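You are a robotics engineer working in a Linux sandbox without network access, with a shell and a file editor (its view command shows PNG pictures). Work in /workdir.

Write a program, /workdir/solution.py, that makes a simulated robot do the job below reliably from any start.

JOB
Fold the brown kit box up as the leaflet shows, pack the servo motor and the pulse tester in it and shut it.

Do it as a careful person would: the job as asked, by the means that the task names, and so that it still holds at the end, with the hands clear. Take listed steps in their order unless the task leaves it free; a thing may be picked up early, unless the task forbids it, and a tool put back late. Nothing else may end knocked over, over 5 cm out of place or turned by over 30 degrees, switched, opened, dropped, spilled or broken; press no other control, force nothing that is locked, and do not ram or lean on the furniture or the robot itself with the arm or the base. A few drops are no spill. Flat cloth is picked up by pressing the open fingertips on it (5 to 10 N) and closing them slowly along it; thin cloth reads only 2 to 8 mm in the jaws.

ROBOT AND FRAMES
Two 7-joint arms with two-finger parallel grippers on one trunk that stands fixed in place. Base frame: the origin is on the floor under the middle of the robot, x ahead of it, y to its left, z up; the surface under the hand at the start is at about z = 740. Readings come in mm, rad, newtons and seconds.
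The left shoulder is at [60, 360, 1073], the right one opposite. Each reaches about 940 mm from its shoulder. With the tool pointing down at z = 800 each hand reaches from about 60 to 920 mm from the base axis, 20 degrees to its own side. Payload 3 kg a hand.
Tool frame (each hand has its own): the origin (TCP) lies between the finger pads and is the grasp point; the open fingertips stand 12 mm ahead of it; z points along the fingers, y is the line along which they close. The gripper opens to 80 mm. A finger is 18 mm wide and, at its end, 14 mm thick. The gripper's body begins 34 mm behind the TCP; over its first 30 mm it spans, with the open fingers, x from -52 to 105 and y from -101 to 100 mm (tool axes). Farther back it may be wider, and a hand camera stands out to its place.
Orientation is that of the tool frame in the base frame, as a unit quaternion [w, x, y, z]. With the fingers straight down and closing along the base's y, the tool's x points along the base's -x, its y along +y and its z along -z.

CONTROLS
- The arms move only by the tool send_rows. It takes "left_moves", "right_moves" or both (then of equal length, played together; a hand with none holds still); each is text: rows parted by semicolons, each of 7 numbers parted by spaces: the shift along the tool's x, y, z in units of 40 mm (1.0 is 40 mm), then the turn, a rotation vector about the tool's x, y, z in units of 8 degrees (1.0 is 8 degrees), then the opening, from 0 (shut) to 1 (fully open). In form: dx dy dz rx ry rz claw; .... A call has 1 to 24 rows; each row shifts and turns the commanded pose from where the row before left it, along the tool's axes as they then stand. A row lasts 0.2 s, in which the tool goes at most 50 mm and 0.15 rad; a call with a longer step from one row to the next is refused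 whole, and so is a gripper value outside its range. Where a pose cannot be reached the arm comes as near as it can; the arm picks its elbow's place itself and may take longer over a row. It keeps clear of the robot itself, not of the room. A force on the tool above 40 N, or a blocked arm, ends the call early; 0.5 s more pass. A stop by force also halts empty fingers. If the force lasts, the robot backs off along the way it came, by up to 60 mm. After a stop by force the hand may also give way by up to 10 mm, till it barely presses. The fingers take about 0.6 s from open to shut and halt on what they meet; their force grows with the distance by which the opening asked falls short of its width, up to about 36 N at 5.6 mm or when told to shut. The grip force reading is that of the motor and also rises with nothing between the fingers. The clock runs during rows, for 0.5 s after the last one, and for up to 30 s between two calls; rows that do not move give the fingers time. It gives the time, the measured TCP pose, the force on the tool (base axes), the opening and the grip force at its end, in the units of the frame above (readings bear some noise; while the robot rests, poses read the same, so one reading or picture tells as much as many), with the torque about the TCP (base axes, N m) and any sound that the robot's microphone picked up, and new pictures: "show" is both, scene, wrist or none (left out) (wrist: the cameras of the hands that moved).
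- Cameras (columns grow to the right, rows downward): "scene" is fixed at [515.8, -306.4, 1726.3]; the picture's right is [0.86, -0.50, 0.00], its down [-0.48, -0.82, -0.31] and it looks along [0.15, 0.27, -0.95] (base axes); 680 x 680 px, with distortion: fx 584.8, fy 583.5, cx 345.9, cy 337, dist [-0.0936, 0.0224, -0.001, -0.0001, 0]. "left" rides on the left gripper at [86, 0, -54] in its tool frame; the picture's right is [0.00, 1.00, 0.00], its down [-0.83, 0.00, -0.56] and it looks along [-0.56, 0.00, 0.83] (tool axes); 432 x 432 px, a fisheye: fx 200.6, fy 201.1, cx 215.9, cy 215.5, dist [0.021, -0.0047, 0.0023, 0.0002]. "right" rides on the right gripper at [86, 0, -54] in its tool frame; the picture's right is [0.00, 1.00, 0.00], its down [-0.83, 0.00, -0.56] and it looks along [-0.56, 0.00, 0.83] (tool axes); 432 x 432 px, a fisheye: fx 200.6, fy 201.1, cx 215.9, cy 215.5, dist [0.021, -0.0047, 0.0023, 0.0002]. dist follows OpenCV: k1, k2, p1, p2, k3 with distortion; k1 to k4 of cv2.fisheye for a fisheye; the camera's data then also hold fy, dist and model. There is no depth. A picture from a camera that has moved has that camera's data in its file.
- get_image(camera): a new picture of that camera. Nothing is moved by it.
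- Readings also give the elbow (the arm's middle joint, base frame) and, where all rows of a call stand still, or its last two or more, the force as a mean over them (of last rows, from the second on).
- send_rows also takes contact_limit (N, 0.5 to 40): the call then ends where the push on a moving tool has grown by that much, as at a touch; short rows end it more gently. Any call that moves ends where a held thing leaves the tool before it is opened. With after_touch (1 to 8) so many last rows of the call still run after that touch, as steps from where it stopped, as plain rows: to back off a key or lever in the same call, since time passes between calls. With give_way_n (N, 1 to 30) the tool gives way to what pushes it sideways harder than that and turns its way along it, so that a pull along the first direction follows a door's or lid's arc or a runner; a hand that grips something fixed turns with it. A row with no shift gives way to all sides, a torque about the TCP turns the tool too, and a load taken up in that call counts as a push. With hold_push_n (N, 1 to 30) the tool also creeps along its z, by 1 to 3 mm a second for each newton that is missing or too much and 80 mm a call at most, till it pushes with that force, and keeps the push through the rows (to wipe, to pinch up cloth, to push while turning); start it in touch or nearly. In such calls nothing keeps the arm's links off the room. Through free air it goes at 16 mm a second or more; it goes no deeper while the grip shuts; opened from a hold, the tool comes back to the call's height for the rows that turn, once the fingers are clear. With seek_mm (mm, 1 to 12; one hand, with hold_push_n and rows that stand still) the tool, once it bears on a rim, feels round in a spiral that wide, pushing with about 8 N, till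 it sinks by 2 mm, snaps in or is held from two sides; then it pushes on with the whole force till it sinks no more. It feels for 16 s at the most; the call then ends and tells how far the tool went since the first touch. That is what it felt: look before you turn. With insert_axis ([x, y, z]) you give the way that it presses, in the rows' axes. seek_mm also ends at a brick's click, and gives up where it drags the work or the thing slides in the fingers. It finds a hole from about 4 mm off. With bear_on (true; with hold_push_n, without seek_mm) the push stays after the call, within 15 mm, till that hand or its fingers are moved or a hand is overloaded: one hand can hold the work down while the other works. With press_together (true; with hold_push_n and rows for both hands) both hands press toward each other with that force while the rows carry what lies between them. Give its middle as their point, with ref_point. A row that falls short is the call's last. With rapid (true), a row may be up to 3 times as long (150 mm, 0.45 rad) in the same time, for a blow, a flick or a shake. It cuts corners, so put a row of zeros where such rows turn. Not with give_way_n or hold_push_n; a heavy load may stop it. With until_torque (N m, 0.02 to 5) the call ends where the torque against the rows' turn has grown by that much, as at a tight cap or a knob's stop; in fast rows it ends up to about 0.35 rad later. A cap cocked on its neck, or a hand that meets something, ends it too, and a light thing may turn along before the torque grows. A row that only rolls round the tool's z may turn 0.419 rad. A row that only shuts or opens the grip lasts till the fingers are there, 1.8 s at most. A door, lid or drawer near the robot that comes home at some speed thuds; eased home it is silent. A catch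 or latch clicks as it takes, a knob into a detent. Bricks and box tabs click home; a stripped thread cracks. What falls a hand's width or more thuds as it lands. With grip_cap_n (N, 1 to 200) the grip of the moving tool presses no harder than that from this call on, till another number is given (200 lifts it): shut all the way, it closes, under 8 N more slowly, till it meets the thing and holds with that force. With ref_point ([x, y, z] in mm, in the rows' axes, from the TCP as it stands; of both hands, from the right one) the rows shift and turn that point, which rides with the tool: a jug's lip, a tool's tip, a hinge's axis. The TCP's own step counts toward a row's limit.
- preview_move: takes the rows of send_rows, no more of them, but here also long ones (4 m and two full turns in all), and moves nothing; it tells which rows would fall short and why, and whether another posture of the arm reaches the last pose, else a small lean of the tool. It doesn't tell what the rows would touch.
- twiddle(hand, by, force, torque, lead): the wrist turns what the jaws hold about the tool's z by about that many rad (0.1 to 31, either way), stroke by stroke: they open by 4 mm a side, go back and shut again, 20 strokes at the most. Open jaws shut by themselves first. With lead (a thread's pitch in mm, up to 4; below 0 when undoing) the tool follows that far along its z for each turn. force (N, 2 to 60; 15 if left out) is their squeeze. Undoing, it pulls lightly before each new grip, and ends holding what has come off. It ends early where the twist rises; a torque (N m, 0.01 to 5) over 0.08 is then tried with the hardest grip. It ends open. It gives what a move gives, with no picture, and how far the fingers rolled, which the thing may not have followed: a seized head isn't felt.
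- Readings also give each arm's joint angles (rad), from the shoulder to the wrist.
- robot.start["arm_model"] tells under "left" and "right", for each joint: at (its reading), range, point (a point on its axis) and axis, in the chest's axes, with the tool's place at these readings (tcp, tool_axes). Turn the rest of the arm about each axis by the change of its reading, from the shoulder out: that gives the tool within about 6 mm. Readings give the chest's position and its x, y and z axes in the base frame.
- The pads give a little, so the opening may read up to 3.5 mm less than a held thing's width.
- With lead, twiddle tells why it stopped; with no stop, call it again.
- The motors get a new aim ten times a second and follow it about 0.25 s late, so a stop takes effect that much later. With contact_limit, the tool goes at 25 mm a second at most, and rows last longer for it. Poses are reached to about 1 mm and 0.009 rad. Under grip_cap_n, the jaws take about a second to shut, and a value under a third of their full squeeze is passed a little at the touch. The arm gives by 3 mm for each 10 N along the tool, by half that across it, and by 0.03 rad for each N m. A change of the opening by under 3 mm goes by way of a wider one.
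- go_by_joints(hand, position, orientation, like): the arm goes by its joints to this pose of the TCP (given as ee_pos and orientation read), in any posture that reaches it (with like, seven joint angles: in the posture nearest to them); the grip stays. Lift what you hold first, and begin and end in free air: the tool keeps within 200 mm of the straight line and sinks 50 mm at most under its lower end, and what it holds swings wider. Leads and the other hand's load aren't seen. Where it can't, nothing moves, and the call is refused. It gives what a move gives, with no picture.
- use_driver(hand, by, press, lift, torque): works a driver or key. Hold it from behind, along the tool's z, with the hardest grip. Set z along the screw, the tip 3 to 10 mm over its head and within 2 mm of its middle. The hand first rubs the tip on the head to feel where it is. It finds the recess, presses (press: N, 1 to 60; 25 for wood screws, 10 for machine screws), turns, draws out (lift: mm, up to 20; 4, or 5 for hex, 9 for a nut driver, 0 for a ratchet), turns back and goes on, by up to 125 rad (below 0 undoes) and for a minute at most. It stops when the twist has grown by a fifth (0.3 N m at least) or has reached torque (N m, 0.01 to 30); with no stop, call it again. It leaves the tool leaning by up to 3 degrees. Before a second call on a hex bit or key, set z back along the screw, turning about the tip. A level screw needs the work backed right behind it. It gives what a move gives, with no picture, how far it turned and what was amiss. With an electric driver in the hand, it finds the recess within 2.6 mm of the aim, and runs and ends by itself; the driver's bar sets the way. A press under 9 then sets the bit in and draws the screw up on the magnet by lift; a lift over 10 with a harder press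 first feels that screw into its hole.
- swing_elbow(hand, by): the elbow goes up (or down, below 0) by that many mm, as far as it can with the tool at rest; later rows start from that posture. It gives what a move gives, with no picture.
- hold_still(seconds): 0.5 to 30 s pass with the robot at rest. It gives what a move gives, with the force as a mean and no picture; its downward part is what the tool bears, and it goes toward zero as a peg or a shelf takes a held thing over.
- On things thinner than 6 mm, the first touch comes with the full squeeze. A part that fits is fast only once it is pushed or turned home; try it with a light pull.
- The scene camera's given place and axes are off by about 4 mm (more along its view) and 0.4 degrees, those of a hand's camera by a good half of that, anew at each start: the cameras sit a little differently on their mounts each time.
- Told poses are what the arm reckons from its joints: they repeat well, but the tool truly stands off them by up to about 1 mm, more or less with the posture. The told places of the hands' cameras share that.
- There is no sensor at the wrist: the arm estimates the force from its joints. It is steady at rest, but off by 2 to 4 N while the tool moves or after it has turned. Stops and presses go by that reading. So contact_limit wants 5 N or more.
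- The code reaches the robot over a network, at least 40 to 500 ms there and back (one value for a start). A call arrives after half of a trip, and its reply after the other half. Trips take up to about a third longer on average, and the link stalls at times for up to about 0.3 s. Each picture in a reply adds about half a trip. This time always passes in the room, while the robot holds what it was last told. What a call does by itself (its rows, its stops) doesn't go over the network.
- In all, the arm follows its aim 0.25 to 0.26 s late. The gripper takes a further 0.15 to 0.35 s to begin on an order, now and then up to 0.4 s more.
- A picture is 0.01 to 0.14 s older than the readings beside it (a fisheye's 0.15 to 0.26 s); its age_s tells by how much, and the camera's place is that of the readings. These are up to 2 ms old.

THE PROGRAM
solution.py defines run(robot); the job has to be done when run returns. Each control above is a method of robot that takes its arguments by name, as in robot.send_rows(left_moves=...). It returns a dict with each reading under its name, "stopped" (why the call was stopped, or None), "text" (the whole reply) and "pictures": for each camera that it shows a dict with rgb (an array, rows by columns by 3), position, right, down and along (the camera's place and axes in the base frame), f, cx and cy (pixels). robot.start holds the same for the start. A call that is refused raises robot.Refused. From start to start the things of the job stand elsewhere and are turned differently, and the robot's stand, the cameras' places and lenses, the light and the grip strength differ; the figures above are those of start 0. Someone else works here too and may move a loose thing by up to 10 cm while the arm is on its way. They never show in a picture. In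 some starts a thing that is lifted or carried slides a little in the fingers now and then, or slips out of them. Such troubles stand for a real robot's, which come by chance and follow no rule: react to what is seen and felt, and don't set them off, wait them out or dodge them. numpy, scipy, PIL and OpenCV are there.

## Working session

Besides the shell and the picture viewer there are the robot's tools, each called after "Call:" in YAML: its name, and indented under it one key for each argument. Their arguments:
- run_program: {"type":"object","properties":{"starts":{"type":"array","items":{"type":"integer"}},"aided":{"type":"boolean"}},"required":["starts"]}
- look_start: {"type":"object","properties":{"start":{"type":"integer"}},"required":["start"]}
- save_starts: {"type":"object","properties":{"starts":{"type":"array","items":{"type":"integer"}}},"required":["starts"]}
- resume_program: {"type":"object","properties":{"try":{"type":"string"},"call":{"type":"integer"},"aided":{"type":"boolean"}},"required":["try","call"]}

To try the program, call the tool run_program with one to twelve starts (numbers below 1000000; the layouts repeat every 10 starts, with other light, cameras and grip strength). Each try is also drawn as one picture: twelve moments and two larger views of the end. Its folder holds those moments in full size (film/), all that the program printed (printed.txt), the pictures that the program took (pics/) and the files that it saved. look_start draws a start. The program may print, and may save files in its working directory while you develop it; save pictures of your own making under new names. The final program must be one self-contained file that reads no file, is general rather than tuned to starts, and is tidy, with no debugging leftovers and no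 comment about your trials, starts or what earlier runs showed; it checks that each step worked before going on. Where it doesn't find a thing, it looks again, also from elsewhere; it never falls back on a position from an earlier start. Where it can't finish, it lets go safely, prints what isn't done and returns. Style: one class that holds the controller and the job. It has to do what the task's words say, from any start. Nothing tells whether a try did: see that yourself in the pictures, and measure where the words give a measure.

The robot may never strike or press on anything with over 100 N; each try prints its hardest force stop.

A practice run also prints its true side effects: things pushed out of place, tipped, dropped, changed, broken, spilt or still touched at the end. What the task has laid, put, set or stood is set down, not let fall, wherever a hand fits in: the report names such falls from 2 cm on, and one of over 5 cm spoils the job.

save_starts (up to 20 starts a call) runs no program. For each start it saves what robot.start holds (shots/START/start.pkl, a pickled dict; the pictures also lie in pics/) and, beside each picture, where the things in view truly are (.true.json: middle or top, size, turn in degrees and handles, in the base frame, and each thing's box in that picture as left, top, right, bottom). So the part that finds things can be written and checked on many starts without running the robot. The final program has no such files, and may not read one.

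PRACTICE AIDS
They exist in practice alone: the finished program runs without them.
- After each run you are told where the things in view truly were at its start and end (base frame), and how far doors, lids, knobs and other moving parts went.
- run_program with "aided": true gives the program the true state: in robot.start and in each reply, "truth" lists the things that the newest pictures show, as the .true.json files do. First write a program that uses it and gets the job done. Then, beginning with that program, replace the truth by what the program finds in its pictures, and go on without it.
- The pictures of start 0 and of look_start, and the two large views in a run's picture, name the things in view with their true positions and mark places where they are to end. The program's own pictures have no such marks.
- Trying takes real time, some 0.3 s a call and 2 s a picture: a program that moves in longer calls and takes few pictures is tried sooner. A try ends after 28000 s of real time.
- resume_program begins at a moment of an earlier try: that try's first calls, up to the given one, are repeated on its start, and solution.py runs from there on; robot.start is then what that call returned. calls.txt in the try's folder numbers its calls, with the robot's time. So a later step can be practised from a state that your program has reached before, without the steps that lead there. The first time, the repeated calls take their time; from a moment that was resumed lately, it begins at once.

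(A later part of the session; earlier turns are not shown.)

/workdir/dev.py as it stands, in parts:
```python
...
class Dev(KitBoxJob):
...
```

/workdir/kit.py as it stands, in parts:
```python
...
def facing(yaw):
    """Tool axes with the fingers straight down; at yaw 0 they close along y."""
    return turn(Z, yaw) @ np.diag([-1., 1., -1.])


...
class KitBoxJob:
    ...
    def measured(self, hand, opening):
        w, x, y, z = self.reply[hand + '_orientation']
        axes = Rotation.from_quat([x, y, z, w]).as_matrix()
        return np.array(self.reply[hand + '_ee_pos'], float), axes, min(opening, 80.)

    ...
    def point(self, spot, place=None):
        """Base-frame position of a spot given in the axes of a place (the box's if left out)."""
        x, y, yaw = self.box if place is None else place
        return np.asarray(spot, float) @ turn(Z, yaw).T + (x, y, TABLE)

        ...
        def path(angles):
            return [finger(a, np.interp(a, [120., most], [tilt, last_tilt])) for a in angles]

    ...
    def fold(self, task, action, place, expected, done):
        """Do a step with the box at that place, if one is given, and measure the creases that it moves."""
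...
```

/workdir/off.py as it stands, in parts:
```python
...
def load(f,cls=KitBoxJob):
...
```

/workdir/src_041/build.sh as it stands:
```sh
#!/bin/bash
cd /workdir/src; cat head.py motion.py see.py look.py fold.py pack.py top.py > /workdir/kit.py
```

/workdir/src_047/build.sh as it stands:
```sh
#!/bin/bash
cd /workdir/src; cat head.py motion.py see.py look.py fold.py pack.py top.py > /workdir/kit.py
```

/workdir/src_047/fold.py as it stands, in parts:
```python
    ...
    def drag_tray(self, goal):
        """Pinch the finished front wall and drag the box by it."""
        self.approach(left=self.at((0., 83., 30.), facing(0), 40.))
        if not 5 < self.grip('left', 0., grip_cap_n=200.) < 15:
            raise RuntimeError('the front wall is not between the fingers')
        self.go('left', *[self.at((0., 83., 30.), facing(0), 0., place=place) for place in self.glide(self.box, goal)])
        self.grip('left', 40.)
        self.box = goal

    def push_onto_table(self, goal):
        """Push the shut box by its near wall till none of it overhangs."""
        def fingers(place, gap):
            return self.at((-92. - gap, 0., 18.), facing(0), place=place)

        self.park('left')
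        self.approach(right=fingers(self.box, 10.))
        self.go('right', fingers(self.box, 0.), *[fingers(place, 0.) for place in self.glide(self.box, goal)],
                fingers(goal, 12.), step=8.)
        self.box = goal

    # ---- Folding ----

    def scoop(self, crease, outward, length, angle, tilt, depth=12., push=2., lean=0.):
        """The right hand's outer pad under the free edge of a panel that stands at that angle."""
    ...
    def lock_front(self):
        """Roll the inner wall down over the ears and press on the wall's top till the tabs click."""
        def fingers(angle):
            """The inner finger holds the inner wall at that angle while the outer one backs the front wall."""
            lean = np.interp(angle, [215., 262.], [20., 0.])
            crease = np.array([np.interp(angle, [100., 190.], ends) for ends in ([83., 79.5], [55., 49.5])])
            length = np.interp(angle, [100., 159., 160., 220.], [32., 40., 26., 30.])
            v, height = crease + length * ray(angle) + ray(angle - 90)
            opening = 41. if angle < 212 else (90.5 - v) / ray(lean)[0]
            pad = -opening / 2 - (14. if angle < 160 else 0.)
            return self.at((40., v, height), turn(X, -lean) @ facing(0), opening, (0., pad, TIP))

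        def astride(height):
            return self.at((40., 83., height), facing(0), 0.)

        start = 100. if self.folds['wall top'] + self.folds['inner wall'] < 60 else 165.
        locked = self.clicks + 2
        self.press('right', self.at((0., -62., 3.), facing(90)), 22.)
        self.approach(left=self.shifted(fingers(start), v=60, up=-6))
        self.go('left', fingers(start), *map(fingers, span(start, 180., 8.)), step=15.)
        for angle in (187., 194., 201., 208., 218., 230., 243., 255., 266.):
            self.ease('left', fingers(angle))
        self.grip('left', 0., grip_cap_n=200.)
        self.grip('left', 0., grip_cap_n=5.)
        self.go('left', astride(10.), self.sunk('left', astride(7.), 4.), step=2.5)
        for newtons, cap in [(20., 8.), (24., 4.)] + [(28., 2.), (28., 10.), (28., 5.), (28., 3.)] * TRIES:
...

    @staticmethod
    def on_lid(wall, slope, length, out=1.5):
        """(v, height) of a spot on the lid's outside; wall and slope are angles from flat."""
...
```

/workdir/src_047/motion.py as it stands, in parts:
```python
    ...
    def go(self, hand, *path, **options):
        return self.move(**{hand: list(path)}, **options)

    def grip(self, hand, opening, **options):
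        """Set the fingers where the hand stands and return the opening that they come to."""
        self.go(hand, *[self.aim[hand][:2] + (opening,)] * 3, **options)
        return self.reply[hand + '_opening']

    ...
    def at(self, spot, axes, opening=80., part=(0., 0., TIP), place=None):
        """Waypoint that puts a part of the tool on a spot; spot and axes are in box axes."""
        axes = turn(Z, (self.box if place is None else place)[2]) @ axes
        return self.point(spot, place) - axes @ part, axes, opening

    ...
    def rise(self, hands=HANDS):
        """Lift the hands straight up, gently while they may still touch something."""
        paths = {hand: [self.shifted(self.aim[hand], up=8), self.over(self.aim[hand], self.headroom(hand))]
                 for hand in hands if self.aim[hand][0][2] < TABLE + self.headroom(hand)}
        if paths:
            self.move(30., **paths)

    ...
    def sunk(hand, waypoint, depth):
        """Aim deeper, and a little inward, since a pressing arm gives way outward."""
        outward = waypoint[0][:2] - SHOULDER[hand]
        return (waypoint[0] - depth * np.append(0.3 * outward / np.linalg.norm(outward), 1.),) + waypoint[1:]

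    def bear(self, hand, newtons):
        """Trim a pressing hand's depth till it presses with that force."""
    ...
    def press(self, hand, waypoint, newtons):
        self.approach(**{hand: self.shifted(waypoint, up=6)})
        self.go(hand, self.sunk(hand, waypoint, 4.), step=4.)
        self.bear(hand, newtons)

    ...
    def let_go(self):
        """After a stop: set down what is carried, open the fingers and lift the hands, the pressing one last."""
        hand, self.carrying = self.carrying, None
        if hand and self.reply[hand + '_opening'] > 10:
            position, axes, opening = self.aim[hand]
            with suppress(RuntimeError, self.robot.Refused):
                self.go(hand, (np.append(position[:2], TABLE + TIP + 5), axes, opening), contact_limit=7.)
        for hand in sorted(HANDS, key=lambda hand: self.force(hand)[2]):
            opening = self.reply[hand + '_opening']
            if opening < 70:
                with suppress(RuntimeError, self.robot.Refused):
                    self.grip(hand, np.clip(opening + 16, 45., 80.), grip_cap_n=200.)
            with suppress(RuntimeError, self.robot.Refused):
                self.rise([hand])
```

Call:
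resume_program:
  try: "051_start211"
  call: 129
  aided: true

```text
start 211: the program ran to its end; ended at 322 s after 37 calls; force stops 0; side effects: kit box is still touched; kit box front is still touched; kit box inner is still touched; kit box roll is still touched; picture: runs/055_start211/film.png
truly, at the start (base frame, mm): brown kit box middle [742.0, -58.0, 741.0], turned -178.0 degrees; servo motor middle [632.0, 201.0, 750.0], turned 151.0 degrees; brown kit box inside top [742.0, -59.0, 743.0], turned -178.0 degrees; pulse tester middle [740.0, 195.0, 750.0], turned -61.0 degrees; clogged carbon filter middle [660.0, 360.0, 754.0], turned -99.0 degrees; white knob nut middle [800.0, 465.0, 823.0], turned -90.0 degrees; brown kit box right back ear middle [641.0, -172.0, 741.0], turned to 0.0 degrees (shut 90.0, open 0.0); brown kit box inner wall middle [735.0, 107.0, 741.0], turned to 0.0 degrees (shut 90.0, open 0.0); brown kit box right side middle [636.0, -62.0, 741.0], turned to 0.0 degrees (shut 90.0, open 0.0); brown kit box right lid wing middle [655.0, -281.0, 741.0], turned to 0.0 degrees (shut 90.0, open 0.0); brown kit box wall top middle [736.0, 80.0, 741.0], turned to -0.0 degrees (shut 90.0, open 0.0); brown kit box right front ear middle [632.0, 51.0, 741.0], turned to -0.0 degrees (shut 90.0, open 0.0); brown kit box front wall middle [737.0, 53.0, 741.0], turned to -0.0 degrees (shut 90.0, open 0.0); absorber grille middle [800.0, 540.0, 822.0], turned -90.0 degrees; brown kit box back wall middle [746.0, -168.0, 741.0], turned to -0.0 degrees (shut 90.0, open 0.0); brown kit box lid middle [750.0, -274.0, 741.0], turned to 0.0 degrees (shut 90.0, open 0.0)
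truly, at the end (base frame, mm): brown kit box middle [579.0, -126.0, 742.0], turned 180.0 degrees; servo motor middle [632.0, 201.0, 750.0], turned 151.0 degrees; brown kit box inside top [579.0, -127.0, 743.0], turned 180.0 degrees; pulse tester middle [739.0, 226.0, 750.0], turned -61.0 degrees; brown kit box front wall middle [579.0, -39.0, 766.0], turned to 89.5 degrees (shut 90.0, open 0.0); brown kit box inner wall middle [579.0, -46.0, 767.0], turned to 98.3 degrees (shut 90.0, open 0.0); brown kit box back wall middle [579.0, -236.0, 742.0], turned to -0.3 degrees (shut 90.0, open 0.0); brown kit box wall top middle [579.0, -42.0, 790.0], turned to 81.1 degrees (shut 90.0, open 0.0); brown kit box right back ear middle [524.0, -209.0, 766.0], turned to 88.3 degrees (shut 90.0, open 0.0); brown kit box left back ear middle [634.0, -211.0, 766.0], turned to 84.6 degrees (shut 90.0, open 0.0); brown kit box left side middle [661.0, -126.0, 766.0], turned to 88.8 degrees (shut 90.0, open 0.0); brown kit box right front ear middle [526.0, -42.0, 766.0], turned to 89.6 degrees (shut 90.0, open 0.0); brown kit box right side middle [497.0, -125.0, 766.0], turned to 88.8 degrees (shut 90.0, open 0.0); brown kit box lid middle [578.0, -342.0, 742.0], turned to 0.0 degrees (shut 90.0, open 0.0); brown kit box right lid wing middle [483.0, -345.0, 742.0], turned to 0.0 degrees (shut 90.0, open 0.0); brown kit box left lid wing middle [674.0, -345.0, 742.0], turned to 0.0 degrees (shut 90.0, open 0.0)
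truly, parts that move: brown kit box right back ear turns from 90 (shut) to 0 (open) degrees: 0 at the start, 0 to 88.4 on the way, 88.3 at the end; brown kit box inner wall turns from 90 (shut) to 0 (open) degrees: 0 at the start, 0 to 121.7 on the way, 98.3 at the end; brown kit box right side turns from 90 (shut) to 0 (open) degrees: 0 at the start, 0 to 88.8 on the way, 88.8 at the end; brown kit box right lid wing turns from 90 (shut) to 0 (open) degrees: 0 at the start, 0 to 0 on the way, 0 at the end; brown kit box wall top turns from 90 (shut) to 0 (open) degrees: -0 at the start, -0 to 81.1 on the way, 81.1 at the end; brown kit box right front ear turns from 90 (shut) to 0 (open) degrees: -0 at the start, -0 to 90 on the way, 89.6 at the end; brown kit box front wall turns from 90 (shut) to 0 (open) degrees: -0 at the start, -0 to 90.6 on the way, 89.5 at the end; brown kit box back wall turns from 90 (shut) to 0 (open) degrees: -0 at the start, -0.3 to 0.6 on the way, -0.3 at the end
start 771.4 [-1.4, 1.4, 3.5] 8.7 32.9  0 [90.6, 57.6, 121.6] [87.7, 87.6, None, None] tip -6.6
gap11.0 771.5 [-2.0, -3.6, -0.8] 11.8 3.3  0 [90.4, 52.5, 121.3] [87.8, 87.7, None, None] tip -10.8
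  press 759.6 [0.7, 1.8, 24.7] 11.8 3.6  0 [90.0, 65.2, 111.3] [88.1, 88.1, None, 89.6] tip -9.3
gap10.5 762.2 [0.9, -1.5, 0.6] 10.1 1.1  0 [90.5, 58.8, 119.2] [88.1, 88.1, None, 90.0] tip -7.7
  press 758.9 [2.3, 1.0, 25.7] 10.7 4.3  0 [89.8, 69.6, 108.7] [88.3, 88.3, None, 89.6] tip -8.0
gap10.0 761.2 [0.4, 1.3, -0.5] 10.1 1.9  0 [90.1, 65.6, 112.9] [88.2, 88.2, None, 89.7] tip -7.6
  press 759.0 [-1.6, 3.2, 26.6] 10.7 3.3  0 [89.9, 69.5, 108.9] [88.3, 88.3, None, 89.6] tip -7.9
gap9.7 761.0 [-2.4, 0.2, -1.9] 10.1 2.0  0 [90.0, 67.5, 111.2] [88.2, 88.2, None, 89.6] tip -7.6
  press 759.0 [-2.6, 2.3, 25.8] 10.5 3.4  0 [89.9, 69.4, 109.1] [88.3, 88.3, None, 89.6] tip -7.8
gap9.4 760.9 [1.6, 1.1, 0.4] 9.8 1.6  0 [90.0, 67.4, 111.9] [88.2, 88.2, None, 89.6] tip -7.0
  press 757.7 [0.6, 2.1, 28.3] 10.3 4.7  2 [89.5, 81.1, 98.3] [88.8, 88.8, None, 89.6] tip -7.4
```

```bash
cd /workdir; python - <<'E'
p='src/fold.py'; s=open(p).read()
old=s[s.index("        self.grip('left', 0., grip_cap_n=200.)\n        self.grip('left', 0., grip_cap_n=5.)"):s.index("    @staticmethod\n    def on_lid")]
new='''        self.grip('left', 0., grip_cap_n=200.)
        self.seat_tabs()

    def seat_tabs(self):
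        """Press on the wall's top with the palm till the tabs click; the fingers' gap steers them to their slots."""
        def astride(height, gap):
            return self.at((40., 83., height), facing(0), gap)

        locked = self.clicks + 2
        for gap in (10.5, 9.9, 9.5, 9.1, 8.6, 10.2, 9.7, 9.3, 8.9, 8.2):
            self.grip('left', gap)
            self.go('left', astride(10., gap), self.sunk('left', astride(7., gap), 4.), step=2.5)
            self.bear('left', 28.)
            self.go('left', astride(10., gap), step=5.)
            if self.clicks >= locked:
                break
        self.grip('left', 70.)
        self.rise(['left'])

'''
s=s.replace(old,new)
s=s.replace('''        def astride(height):
            return self.at((40., 83., height), facing(0), 0.)

''','').replace("        locked = self.clicks + 2\n        self.press('right', self.at((0., -62.","        self.press('right', self.at((0., -62.")
s=s.replace('"""Roll the inner wall down over the ears and press on the wall\'s top till the tabs click."""','"""Roll the inner wall down over the ears, pinch it flat and seat its tabs."""')
open(p,'w').write(s)
p='src/motion.py'; s=open(p).read()
s=s.replace("np.clip(opening + 16, 45., 80.)","np.clip(opening + 16, 64., 80.)"); open(p,'w').write(s)
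E
src/build.sh; sed -n '/def lock_front/,/def on_lid/p' src/fold.py; python - <<'E'
import pickle,glob
for r in ('051_start211','043_start50','047_start61','041_start34','051_start10'):
    print(r,pickle.load(open('/workdir/runs/%s/top_06.pkl'%r,'rb'))[0])
E
```

```text
    def lock_front(self):
        """Roll the inner wall down over the ears, pinch it flat and seat its tabs."""
        def fingers(angle):
            """The inner finger holds the inner wall at that angle while the outer one backs the front wall."""
            lean = np.interp(angle, [215., 262.], [20., 0.])
            crease = np.array([np.interp(angle, [100., 190.], ends) for ends in ([83., 79.5], [55., 49.5])])
            length = np.interp(angle, [100., 159., 160., 220.], [32., 40., 26., 30.])
            v, height = crease + length * ray(angle) + ray(angle - 90)
            opening = 41. if angle < 212 else (90.5 - v) / ray(lean)[0]
            pad = -opening / 2 - (14. if angle < 160 else 0.)
            return self.at((40., v, height), turn(X, -lean) @ facing(0), opening, (0., pad, TIP))

        start = 100. if self.folds['wall top'] + self.folds['inner wall'] < 60 else 165.
        self.press('right', self.at((0., -62., 3.), facing(90)), 22.)
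        self.approach(left=self.shifted(fingers(start), v=60, up=-6))
        self.go('left', fingers(start), *map(fingers, span(start, 180., 8.)), step=15.)
        for angle in (187., 194., 201., 208., 218., 230., 243., 255., 266.):
            self.ease('left', fingers(angle))
        self.grip('left', 0., grip_cap_n=200.)
        self.seat_tabs()

    def seat_tabs(self):
        """Press on the wall's top with the palm till the tabs click; the fingers' gap steers them to their slots."""
        def astride(height, gap):
            return self.at((40., 83., height), facing(0), gap)

        locked = self.clicks + 2
        for gap in (10.5, 9.9, 9.5, 9.1, 8.6, 10.2, 9.7, 9.3, 8.9, 8.2):
            self.grip('left', gap)
            self.go('left', astride(10., gap), self.sunk('left', astride(7., gap), 4.), step=2.5)
            self.bear('left', 28.)
            self.go('left', astride(10., gap), step=5.)
            if self.clicks >= locked:
                break
        self.grip('left', 70.)
        self.rise(['left'])

    @staticmethod
    def on_lid(wall, slope, length, out=1.5):
051_start211 110
043_start50 99
047_start61 111
041_start34 134
051_start10 98
```

```bash
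cd /workdir; cat > solution.py <<'E'
import sys,pickle; sys.path.insert(0,'/workdir')
from kit import *
import dev
def run(robot):
    sys.stdout=open('log.txt','w',buffering=1)
    j=dev.Dev(robot); p=np.array(robot.start['left_ee_pos']); best=[]
    for r in ('051_start211','043_start50','047_start61','041_start34','051_start10'):
        st=pickle.load(open('/workdir/runs/%s/top_06.pkl'%r,'rb'))[1]
        best.append((np.linalg.norm(j.point((40,83,0),st['box'])[:2]-p[:2]),r,st['box']))
    _,r,j.box=min(best); print(r); j.aim['left']=j.measured('left',0.)
    j.seat_tabs(); j.rise()
    sys.stdout=sys.__stdout__
E
```

```text
(no output)
```

Call:
resume_program:
  try: "047_start61"
  call: 131

```text
start 61: the program ran to its end; ended at 374 s after 25 calls; force stops 0; side effects: none; picture: runs/056_start61/film.png
truly, at the start (base frame, mm): brown kit box middle [742.0, -58.0, 741.0], turned -178.0 degrees; servo motor middle [632.0, 201.0, 750.0], turned 151.0 degrees; brown kit box inside top [742.0, -59.0, 743.0], turned -178.0 degrees; pulse tester middle [740.0, 195.0, 750.0], turned -61.0 degrees; brown kit box right lid wing middle [655.0, -281.0, 741.0], turned to 0.0 degrees (shut 90.0, open 0.0); brown kit box right back ear middle [641.0, -172.0, 741.0], turned to 0.0 degrees (shut 90.0, open 0.0); brown kit box lid middle [750.0, -274.0, 741.0], turned to 0.0 degrees (shut 90.0, open 0.0); brown kit box lid flap middle [754.0, -374.0, 741.0], turned to 0.0 degrees (shut 90.0, open 0.0); brown kit box back wall middle [746.0, -168.0, 741.0], turned to -0.0 degrees (shut 90.0, open 0.0); brown kit box left lid wing middle [846.0, -273.0, 741.0], turned to 0.0 degrees (shut 90.0, open 0.0); brown kit box right side middle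 [636.0, -62.0, 741.0], turned to 0.0 degrees (shut 90.0, open 0.0); brown kit box left back ear middle [851.0, -163.0, 741.0], turned to 0.0 degrees (shut 90.0, open 0.0); clogged carbon filter middle [660.0, 360.0, 754.0], turned -99.0 degrees; brown kit box left side middle [847.0, -53.0, 741.0], turned to 0.0 degrees (shut 90.0, open 0.0); brown kit box right front ear middle [632.0, 51.0, 741.0], turned to -0.0 degrees (shut 90.0, open 0.0); brown kit box front wall middle [737.0, 53.0, 741.0], turned to -0.0 degrees (shut 90.0, open 0.0)
truly, at the end (base frame, mm): brown kit box middle [578.0, -125.0, 742.0], turned 179.0 degrees; servo motor middle [632.0, 201.0, 750.0], turned 151.0 degrees; brown kit box inside top [578.0, -127.0, 743.0], turned 179.0 degrees; pulse tester middle [739.0, 225.0, 750.0], turned -62.0 degrees; brown kit box wall top middle [579.0, -41.0, 790.0], turned to 80.8 degrees (shut 90.0, open 0.0); brown kit box left front ear middle [632.0, -42.0, 766.0], turned to 89.6 degrees (shut 90.0, open 0.0); brown kit box inner wall middle [579.0, -45.0, 767.0], turned to 98.3 degrees (shut 90.0, open 0.0); brown kit box front wall middle [579.0, -38.0, 766.0], turned to 89.5 degrees (shut 90.0, open 0.0); brown kit box left back ear middle [633.0, -211.0, 766.0], turned to 84.7 degrees (shut 90.0, open 0.0); brown kit box right back ear middle [522.0, -209.0, 766.0], turned to 85.7 degrees (shut 90.0, open 0.0); brown kit box right front ear middle [527.0, -41.0, 766.0], turned to 89.6 degrees (shut 90.0, open 0.0); brown kit box left side middle [660.0, -126.0, 766.0], turned to 88.8 degrees (shut 90.0, open 0.0); brown kit box back wall middle [577.0, -236.0, 742.0], turned to -0.0 degrees (shut 90.0, open 0.0); brown kit box right side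 middle [496.0, -124.0, 766.0], turned to 88.8 degrees (shut 90.0, open 0.0); brown kit box lid middle [576.0, -341.0, 741.0], turned to 0.0 degrees (shut 90.0, open 0.0); brown kit box left lid wing middle [672.0, -345.0, 742.0], turned to 0.0 degrees (shut 90.0, open 0.0)
truly, parts that move: brown kit box right lid wing turns from 90 (shut) to 0 (open) degrees: 0 at the start, 0 to 0 on the way, 0 at the end; brown kit box right back ear turns from 90 (shut) to 0 (open) degrees: 0 at the start, -27.7 to 167 on the way, 85.7 at the end; brown kit box lid turns from 90 (shut) to 0 (open) degrees: 0 at the start, -0.8 to 0.4 on the way, 0 at the end; brown kit box lid flap turns from 90 (shut) to 0 (open) degrees: 0 at the start, 0 to 0.1 on the way, 0.1 at the end; brown kit box back wall turns from 90 (shut) to 0 (open) degrees: -0 at the start, -1.8 to 1.3 on the way, -0 at the end; brown kit box left lid wing turns from 90 (shut) to 0 (open) degrees: 0 at the start, 0 to 0 on the way, 0 at the end; brown kit box right side turns from 90 (shut) to 0 (open) degrees: 0 at the start, 0 to 146.6 on the way, 88.8 at the end; brown kit box left back ear turns from 90 (shut) to 0 (open) degrees: 0 at the start, -27.9 to 162.5 on the way, 84.7 at the end
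```

Call:
resume_program:
  try: "043_start50"
  call: 118

```text
start 50: the program ran to its end; ended at 283 s after 19 calls; force stops 0; side effects: none; picture: runs/057_start50/film.png
truly, at the start (base frame, mm): brown kit box middle [680.0, -113.0, 741.0], turned 177.0 degrees; servo motor middle [675.0, 140.0, 750.0], turned 103.0 degrees; brown kit box inside top [680.0, -115.0, 743.0], turned 177.0 degrees; pulse tester middle [881.0, 118.0, 750.0], turned -160.0 degrees; clogged carbon filter middle [660.0, 310.0, 754.0], turned -99.0 degrees; brown kit box right back ear middle [569.0, -218.0, 741.0], turned to 0.0 degrees (shut 90.0, open 0.0); brown kit box right lid wing middle [574.0, -328.0, 741.0], turned to 0.0 degrees (shut 90.0, open 0.0); brown kit box right side middle [574.0, -108.0, 741.0], turned to 0.0 degrees (shut 90.0, open 0.0); white knob nut middle [800.0, 415.0, 823.0], turned -90.0 degrees; brown kit box back wall middle [675.0, -224.0, 741.0], turned to -0.0 degrees (shut 90.0, open 0.0); brown kit box lid middle [670.0, -329.0, 741.0], turned to 0.0 degrees (shut 90.0, open 0.0); brown kit box inner wall middle [687.0, 52.0, 741.0], turned to 0.0 degrees (shut 90.0, open 0.0); absorber grille middle [800.0, 490.0, 822.0], turned -90.0 degrees; brown kit box right front ear middle [579.0, 4.0, 741.0], turned to -0.0 degrees (shut 90.0, open 0.0); brown kit box wall top middle [686.0, 25.0, 741.0], turned to -0.0 degrees (shut 90.0, open 0.0); brown kit box lid flap middle [666.0, -430.0, 741.0], turned to 0.0 degrees (shut 90.0, open 0.0)
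truly, at the end (base frame, mm): brown kit box middle [577.0, -124.0, 741.0], turned 180.0 degrees; servo motor middle [675.0, 140.0, 750.0], turned 103.0 degrees; brown kit box inside top [577.0, -126.0, 743.0], turned 180.0 degrees; pulse tester middle [881.0, 118.0, 750.0], turned -160.0 degrees; brown kit box wall top middle [577.0, -41.0, 790.0], turned to 80.5 degrees (shut 90.0, open 0.0); brown kit box left front ear middle [630.0, -41.0, 766.0], turned to 89.6 degrees (shut 90.0, open 0.0); brown kit box inner wall middle [577.0, -45.0, 767.0], turned to 98.5 degrees (shut 90.0, open 0.0); brown kit box front wall middle [577.0, -38.0, 766.0], turned to 89.5 degrees (shut 90.0, open 0.0); brown kit box left back ear middle [632.0, -210.0, 766.0], turned to 84.4 degrees (shut 90.0, open 0.0); brown kit box right back ear middle [522.0, -210.0, 766.0], turned to 84.5 degrees (shut 90.0, open 0.0); brown kit box left side middle [659.0, -125.0, 766.0], turned to 88.8 degrees (shut 90.0, open 0.0); brown kit box right front ear middle [525.0, -41.0, 766.0], turned to 89.6 degrees (shut 90.0, open 0.0); brown kit box back wall middle [577.0, -235.0, 742.0], turned to 0.0 degrees (shut 90.0, open 0.0); brown kit box right side middle [495.0, -124.0, 766.0], turned to 88.8 degrees (shut 90.0, open 0.0); brown kit box lid middle [577.0, -341.0, 742.0], turned to -0.0 degrees (shut 90.0, open 0.0); brown kit box left lid wing middle [672.0, -344.0, 742.0], turned to 0.0 degrees (shut 90.0, open 0.0)
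truly, parts that move: brown kit box right back ear turns from 90 (shut) to 0 (open) degrees: 0 at the start, -28 to 162.1 on the way, 84.5 at the end; brown kit box right lid wing turns from 90 (shut) to 0 (open) degrees: 0 at the start, 0 to 0 on the way, -0 at the end; brown kit box right side turns from 90 (shut) to 0 (open) degrees: 0 at the start, 0 to 147.1 on the way, 88.8 at the end; brown kit box back wall turns from 90 (shut) to 0 (open) degrees: -0 at the start, -1.7 to 1.3 on the way, 0 at the end; brown kit box lid turns from 90 (shut) to 0 (open) degrees: 0 at the start, -0.7 to 0.1 on the way, -0 at the end; brown kit box inner wall turns from 90 (shut) to 0 (open) degrees: 0 at the start, 0 to 121.4 on the way, 98.5 at the end; brown kit box right front ear turns from 90 (shut) to 0 (open) degrees: -0 at the start, -28 to 157.4 on the way, 89.6 at the end; brown kit box wall top turns from 90 (shut) to 0 (open) degrees: -0 at the start, -0.2 to 81.7 on the way, 80.5 at the end
```

Call:
resume_program:
  try: "041_start34"
  call: 154

```text
start 34: the program ran to its end; ended at 383 s after 25 calls; force stops 0; side effects: none; picture: runs/058_start34/film.png
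truly, at the start (base frame, mm): brown kit box middle [750.0, -248.0, 741.0], turned -177.0 degrees; servo motor middle [620.0, 98.0, 750.0], turned -50.0 degrees; brown kit box inside top [750.0, -250.0, 743.0], turned -177.0 degrees; pulse tester middle [769.0, 0.0, 750.0], turned -99.0 degrees; clogged carbon filter middle [660.0, 260.0, 754.0], turned -99.0 degrees; brown kit box right back ear middle [651.0, -364.0, 741.0], turned to 0.0 degrees (shut 90.0, open 0.0); brown kit box right side middle [645.0, -254.0, 741.0], turned to 0.0 degrees (shut 90.0, open 0.0); white knob nut middle [800.0, 365.0, 823.0], turned -90.0 degrees; brown kit box right lid wing middle [667.0, -473.0, 741.0], turned to 0.0 degrees (shut 90.0, open 0.0); brown kit box back wall middle [756.0, -359.0, 741.0], turned to -0.0 degrees (shut 90.0, open 0.0); brown kit box right front ear middle [639.0, -142.0, 741.0], turned to -0.0 degrees (shut 90.0, open 0.0); brown kit box lid middle [762.0, -464.0, 741.0], turned to 0.0 degrees (shut 90.0, open 0.0); absorber grille middle [800.0, 440.0, 822.0], turned -90.0 degrees; brown kit box front wall middle [744.0, -138.0, 741.0], turned to -0.0 degrees (shut 90.0, open 0.0); brown kit box inner wall middle [741.0, -83.0, 741.0], turned to 0.0 degrees (shut 90.0, open 0.0); brown kit box left back ear middle [862.0, -352.0, 741.0], turned to 0.0 degrees (shut 90.0, open 0.0)
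truly, at the end (base frame, mm): brown kit box middle [579.0, -123.0, 741.0], turned 179.0 degrees; servo motor middle [644.0, 137.0, 750.0], turned -52.0 degrees; brown kit box inside top [579.0, -125.0, 743.0], turned 179.0 degrees; pulse tester middle [765.0, 58.0, 750.0], turned -100.0 degrees; brown kit box wall top middle [580.0, -40.0, 790.0], turned to 80.6 degrees (shut 90.0, open 0.0); brown kit box left front ear middle [633.0, -40.0, 766.0], turned to 89.6 degrees (shut 90.0, open 0.0); brown kit box inner wall middle [580.0, -44.0, 767.0], turned to 98.4 degrees (shut 90.0, open 0.0); brown kit box front wall middle [580.0, -37.0, 766.0], turned to 89.5 degrees (shut 90.0, open 0.0); brown kit box right back ear middle [523.0, -209.0, 766.0], turned to 84.6 degrees (shut 90.0, open 0.0); brown kit box left back ear middle [633.0, -209.0, 766.0], turned to 85.1 degrees (shut 90.0, open 0.0); brown kit box left side middle [661.0, -124.0, 766.0], turned to 88.8 degrees (shut 90.0, open 0.0); brown kit box right front ear middle [527.0, -39.0, 766.0], turned to 89.6 degrees (shut 90.0, open 0.0); brown kit box back wall middle [578.0, -234.0, 742.0], turned to 0.0 degrees (shut 90.0, open 0.0); brown kit box right side middle [497.0, -123.0, 766.0], turned to 88.8 degrees (shut 90.0, open 0.0); brown kit box lid middle [577.0, -340.0, 742.0], turned to -0.0 degrees (shut 90.0, open 0.0); brown kit box right lid wing middle [481.0, -342.0, 742.0], turned to 0.0 degrees (shut 90.0, open 0.0)
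truly, parts that move: brown kit box right back ear turns from 90 (shut) to 0 (open) degrees: 0 at the start, -27.9 to 162.3 on the way, 84.6 at the end; brown kit box right side turns from 90 (shut) to 0 (open) degrees: 0 at the start, 0 to 146.8 on the way, 88.8 at the end; brown kit box right lid wing turns from 90 (shut) to 0 (open) degrees: 0 at the start, 0 to 0 on the way, 0 at the end; brown kit box back wall turns from 90 (shut) to 0 (open) degrees: -0 at the start, -1.8 to 1.2 on the way, 0 at the end; brown kit box right front ear turns from 90 (shut) to 0 (open) degrees: -0 at the start, -27.9 to 159.6 on the way, 89.6 at the end; brown kit box lid turns from 90 (shut) to 0 (open) degrees: 0 at the start, -0.8 to 0.1 on the way, -0 at the end; brown kit box front wall turns from 90 (shut) to 0 (open) degrees: -0 at the start, -0 to 93.6 on the way, 89.5 at the end; brown kit box inner wall turns from 90 (shut) to 0 (open) degrees: 0 at the start, 0 to 120.9 on the way, 98.4 at the end
```

```bash
cd /workdir; for d in runs/05[678]*; do echo $d; grep -av 'seat_tabs l' $d/log.txt | cut -c1-110; done
```

```text
runs/056_start61
047_start61
  [1 t=336] seat_tabs>grip l[619.8 -42.7 772.4] F[-2.   0.2  1.5] o12 
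  [3 t=340] seat_tabs>bear l[620.4 -42.5 759.7] F[ 1.   0.2 19.4] o12 
  [4 t=341] seat_tabs>bear l[620.5 -42.4 759.6] F[ 0.8  1.4 27.2] o12 
  [6 t=344] seat_tabs>grip l[620.5 -41.6 761.8] F[-1.5 -1.5  0.1] o9 stopped in row 2 (left hand): the held th
  [7 t=345] seat_tabs>grip l[620.5 -41.7 761.8] F[-1.3 -1.6  0.5] o11 
  [9 t=348] seat_tabs>bear l[620.3 -41.2 759.7] F[-0.1 -0.1 17.7] o11 
  [10 t=350] seat_tabs>bear l[620.3 -41.1 758.8] F[-2.   0.9 26. ] o11 
  [12 t=353] seat_tabs>grip l[620.  -41.8 761.9] F[-1.8 -1.6  0. ] o10 
  [14 t=356] seat_tabs>bear l[620.1 -41.7 758.9] F[-2.2  1.9 16.8] o10 
  [15 t=357] seat_tabs>bear l[620.1 -41.7 758.8] F[-1.7  1.4 24.9] o10 
  [17 t=360] seat_tabs>grip l[620.3 -42.  762.1] F[-1.   0.3 -1.4] o10 
  [19 t=364] seat_tabs>bear l[620.3 -41.8 758.8] F[ 0.2  1.4 14.5] o10 
  [20 t=365] seat_tabs>bear l[620.5 -41.7 757.7] F[-0.8  1.3 23.8] o11 heard: click, click
  [21 t=366] seat_tabs>bear l[620.5 -41.7 757.6] F[ 0.4  0.9 27.7] o11 
  [23 t=370] seat_tabs>grip l[620.2 -42.9 762.8] F[-1.8 -0.5 -1.8] o70 
  [24 t=372] seat_tabs>rise l[620.2 -41.5 903. ] F[ 0.2 -1.7 -2. ] o70 
  [25 t=374] rise r[ 578.1 -186.   902.1] F[-0.9 -0.6  0. ] o80 
runs/057_start50
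047_start61
  [1 t=258] seat_tabs>grip l[619.1 -42.1 771.8] F[-4.   0.2  1.6] o12 
  [3 t=261] seat_tabs>bear l[621.4 -41.8 759.9] F[-1.1  2.6 20.8] o11 
  [4 t=262] seat_tabs>bear l[621.4 -41.8 759.6] F[ 0.6  0.8 25.6] o11 
  [6 t=264] seat_tabs>grip l[620.7 -41.8 760.3] F[-0.6  1.8 -1.2] o11 
  [8 t=267] seat_tabs>bear l[620.8 -41.7 759.8] F[-1.9  3.4 17.5] o11 
  [9 t=268] seat_tabs>bear l[620.9 -41.9 759.3] F[-1.3  3.6 26.1] o12 
  [11 t=271] seat_tabs>grip l[620.5 -41.4 760.2] F[-2.6 -0.4  0.4] o9 stopped in row 2 (left hand): the held t
  [12 t=272] seat_tabs>grip l[621.1 -41.3 761.4] F[0.1 2.2 0.9] o10 
  [14 t=274] seat_tabs>bear l[620.4 -41.7 759.4] F[ 0.8  2.6 17.5] o10 
  [15 t=276] seat_tabs>bear l[620.8 -41.6 757.8] F[ 0.2  2.3 24.8] o10 heard: click, click
  [17 t=280] seat_tabs>grip l[619.8 -41.6 761.8] F[-0.8  0.   0.8] o70 
  [18 t=281] seat_tabs>rise l[620.1 -41.6 901.6] F[-1.6 -0.1 -0.1] o70 
  [19 t=283] rise r[ 577.9 -187.7  902.1] F[ 0.4 -0.3 -0.7] o80 
runs/058_start34
051_start10
  [1 t=350] seat_tabs>grip l[621.3 -41.7 772. ] F[ 1.4 -4.7  0.2] o12 
  [3 t=354] seat_tabs>bear l[621.4 -41.3 759.6] F[ 0.6  0.7 21. ] o12 
  [4 t=355] seat_tabs>bear l[621.2 -41.8 759.2] F[ 2.3  1.  25.8] o12 
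  [6 t=357] seat_tabs>grip l[620.5 -41.1 760.2] F[-0.3 -0.1  1.5] o11 stopped in row 3 (left hand): the held t
  [7 t=358] seat_tabs>grip l[620.5 -40.8 761.6] F[-1.1 -2.6  2.2] o10 
  [9 t=361] seat_tabs>bear l[621.1 -40.5 758.9] F[-2.2  0.6 19.2] o10 
  [10 t=362] seat_tabs>bear l[621.1 -40.5 758.7] F[ 1.5 -2.9 22.7] o11 
  [11 t=363] seat_tabs>bear l[621.1 -40.5 758.6] F[-2.3 -0.2 28.8] o11 
  [13 t=366] seat_tabs>grip l[621.  -40.  761.7] F[ 0.5  1.2 -0.5] o10 
  [15 t=368] seat_tabs>bear l[621.5 -40.2 758.8] F[ 0.2  2.4 19.5] o11 
  [16 t=370] seat_tabs>bear l[621.5 -40.2 758.7] F[-0.9  2.6 26.4] o11 
  [18 t=372] seat_tabs>grip l[621.6 -40.8 761.7] F[-0.6  1.4  1.2] o11 
  [20 t=375] seat_tabs>bear l[621.3 -40.3 758.5] F[ 0.6  1.9 17.8] o11 
  [21 t=376] seat_tabs>bear l[621.3 -40.3 757.3] F[ 0.9  1.1 25.9] o11 heard: click, click
  [23 t=380] seat_tabs>grip l[621.  -40.8 761.8] F[-0.9  0.2  1. ] o70 
  [24 t=382] seat_tabs>rise l[621.3 -40.9 902.4] F[ 0.3  0.1 -0.1] o70 
  [25 t=383] rise r[ 578.6 -187.8  902.1] F[1.2 0.9 0.9] o80 
```

```bash
cd /workdir; sed -i 's/for gap in (10.5, 9.9, 9.5, 9.1, 8.6, 10.2, 9.7, 9.3, 8.9, 8.2):/for gap in (10., 9.4, 9.1, 8.8, 9.7, 8.4, 10.3, 9.5, 9.2, 8.9):/' src/fold.py; src/build.sh; cp kit.py solution.py; python -m pyflakes solution.py 2>&1 | head; python -m pycodestyle --max-line-length=120 solution.py 2>&1 | head -3; awk 'length>120' solution.py; wc -l solution.py; grep -n 'open(\|pickle\|truth\|import\|print' solution.py; python - <<'E'
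import ast,re
src=open('/workdir/solution.py').read(); t=ast.parse(src)
names=[n.name for n in ast.walk(t) if isinstance(n,ast.FunctionDef)]+[x.id for n in t.body if isinstance(n,ast.Assign) for tt in n.targets for x in ast.walk(tt) if isinstance(x,ast.Name)]
print('unused',[n for n in set(names) if len(re.findall(r'\b%s\b'%n,src))<2])
E
```

```text
python3.13: No module named pyflakes
python3.13: No module named pycodestyle
1456 solution.py
10:import itertools
11:import re
12:from contextlib import suppress
13:from functools import partial
15:import cv2
16:import numpy as np
17:from scipy.spatial.transform import Rotation
1330:            print('While trying to %s: %s' % (task, trouble))
1452:        print('Not done: %s.' % left_over if steps else 'The box is folded, packed and shut.')
unused ['__init__']
```

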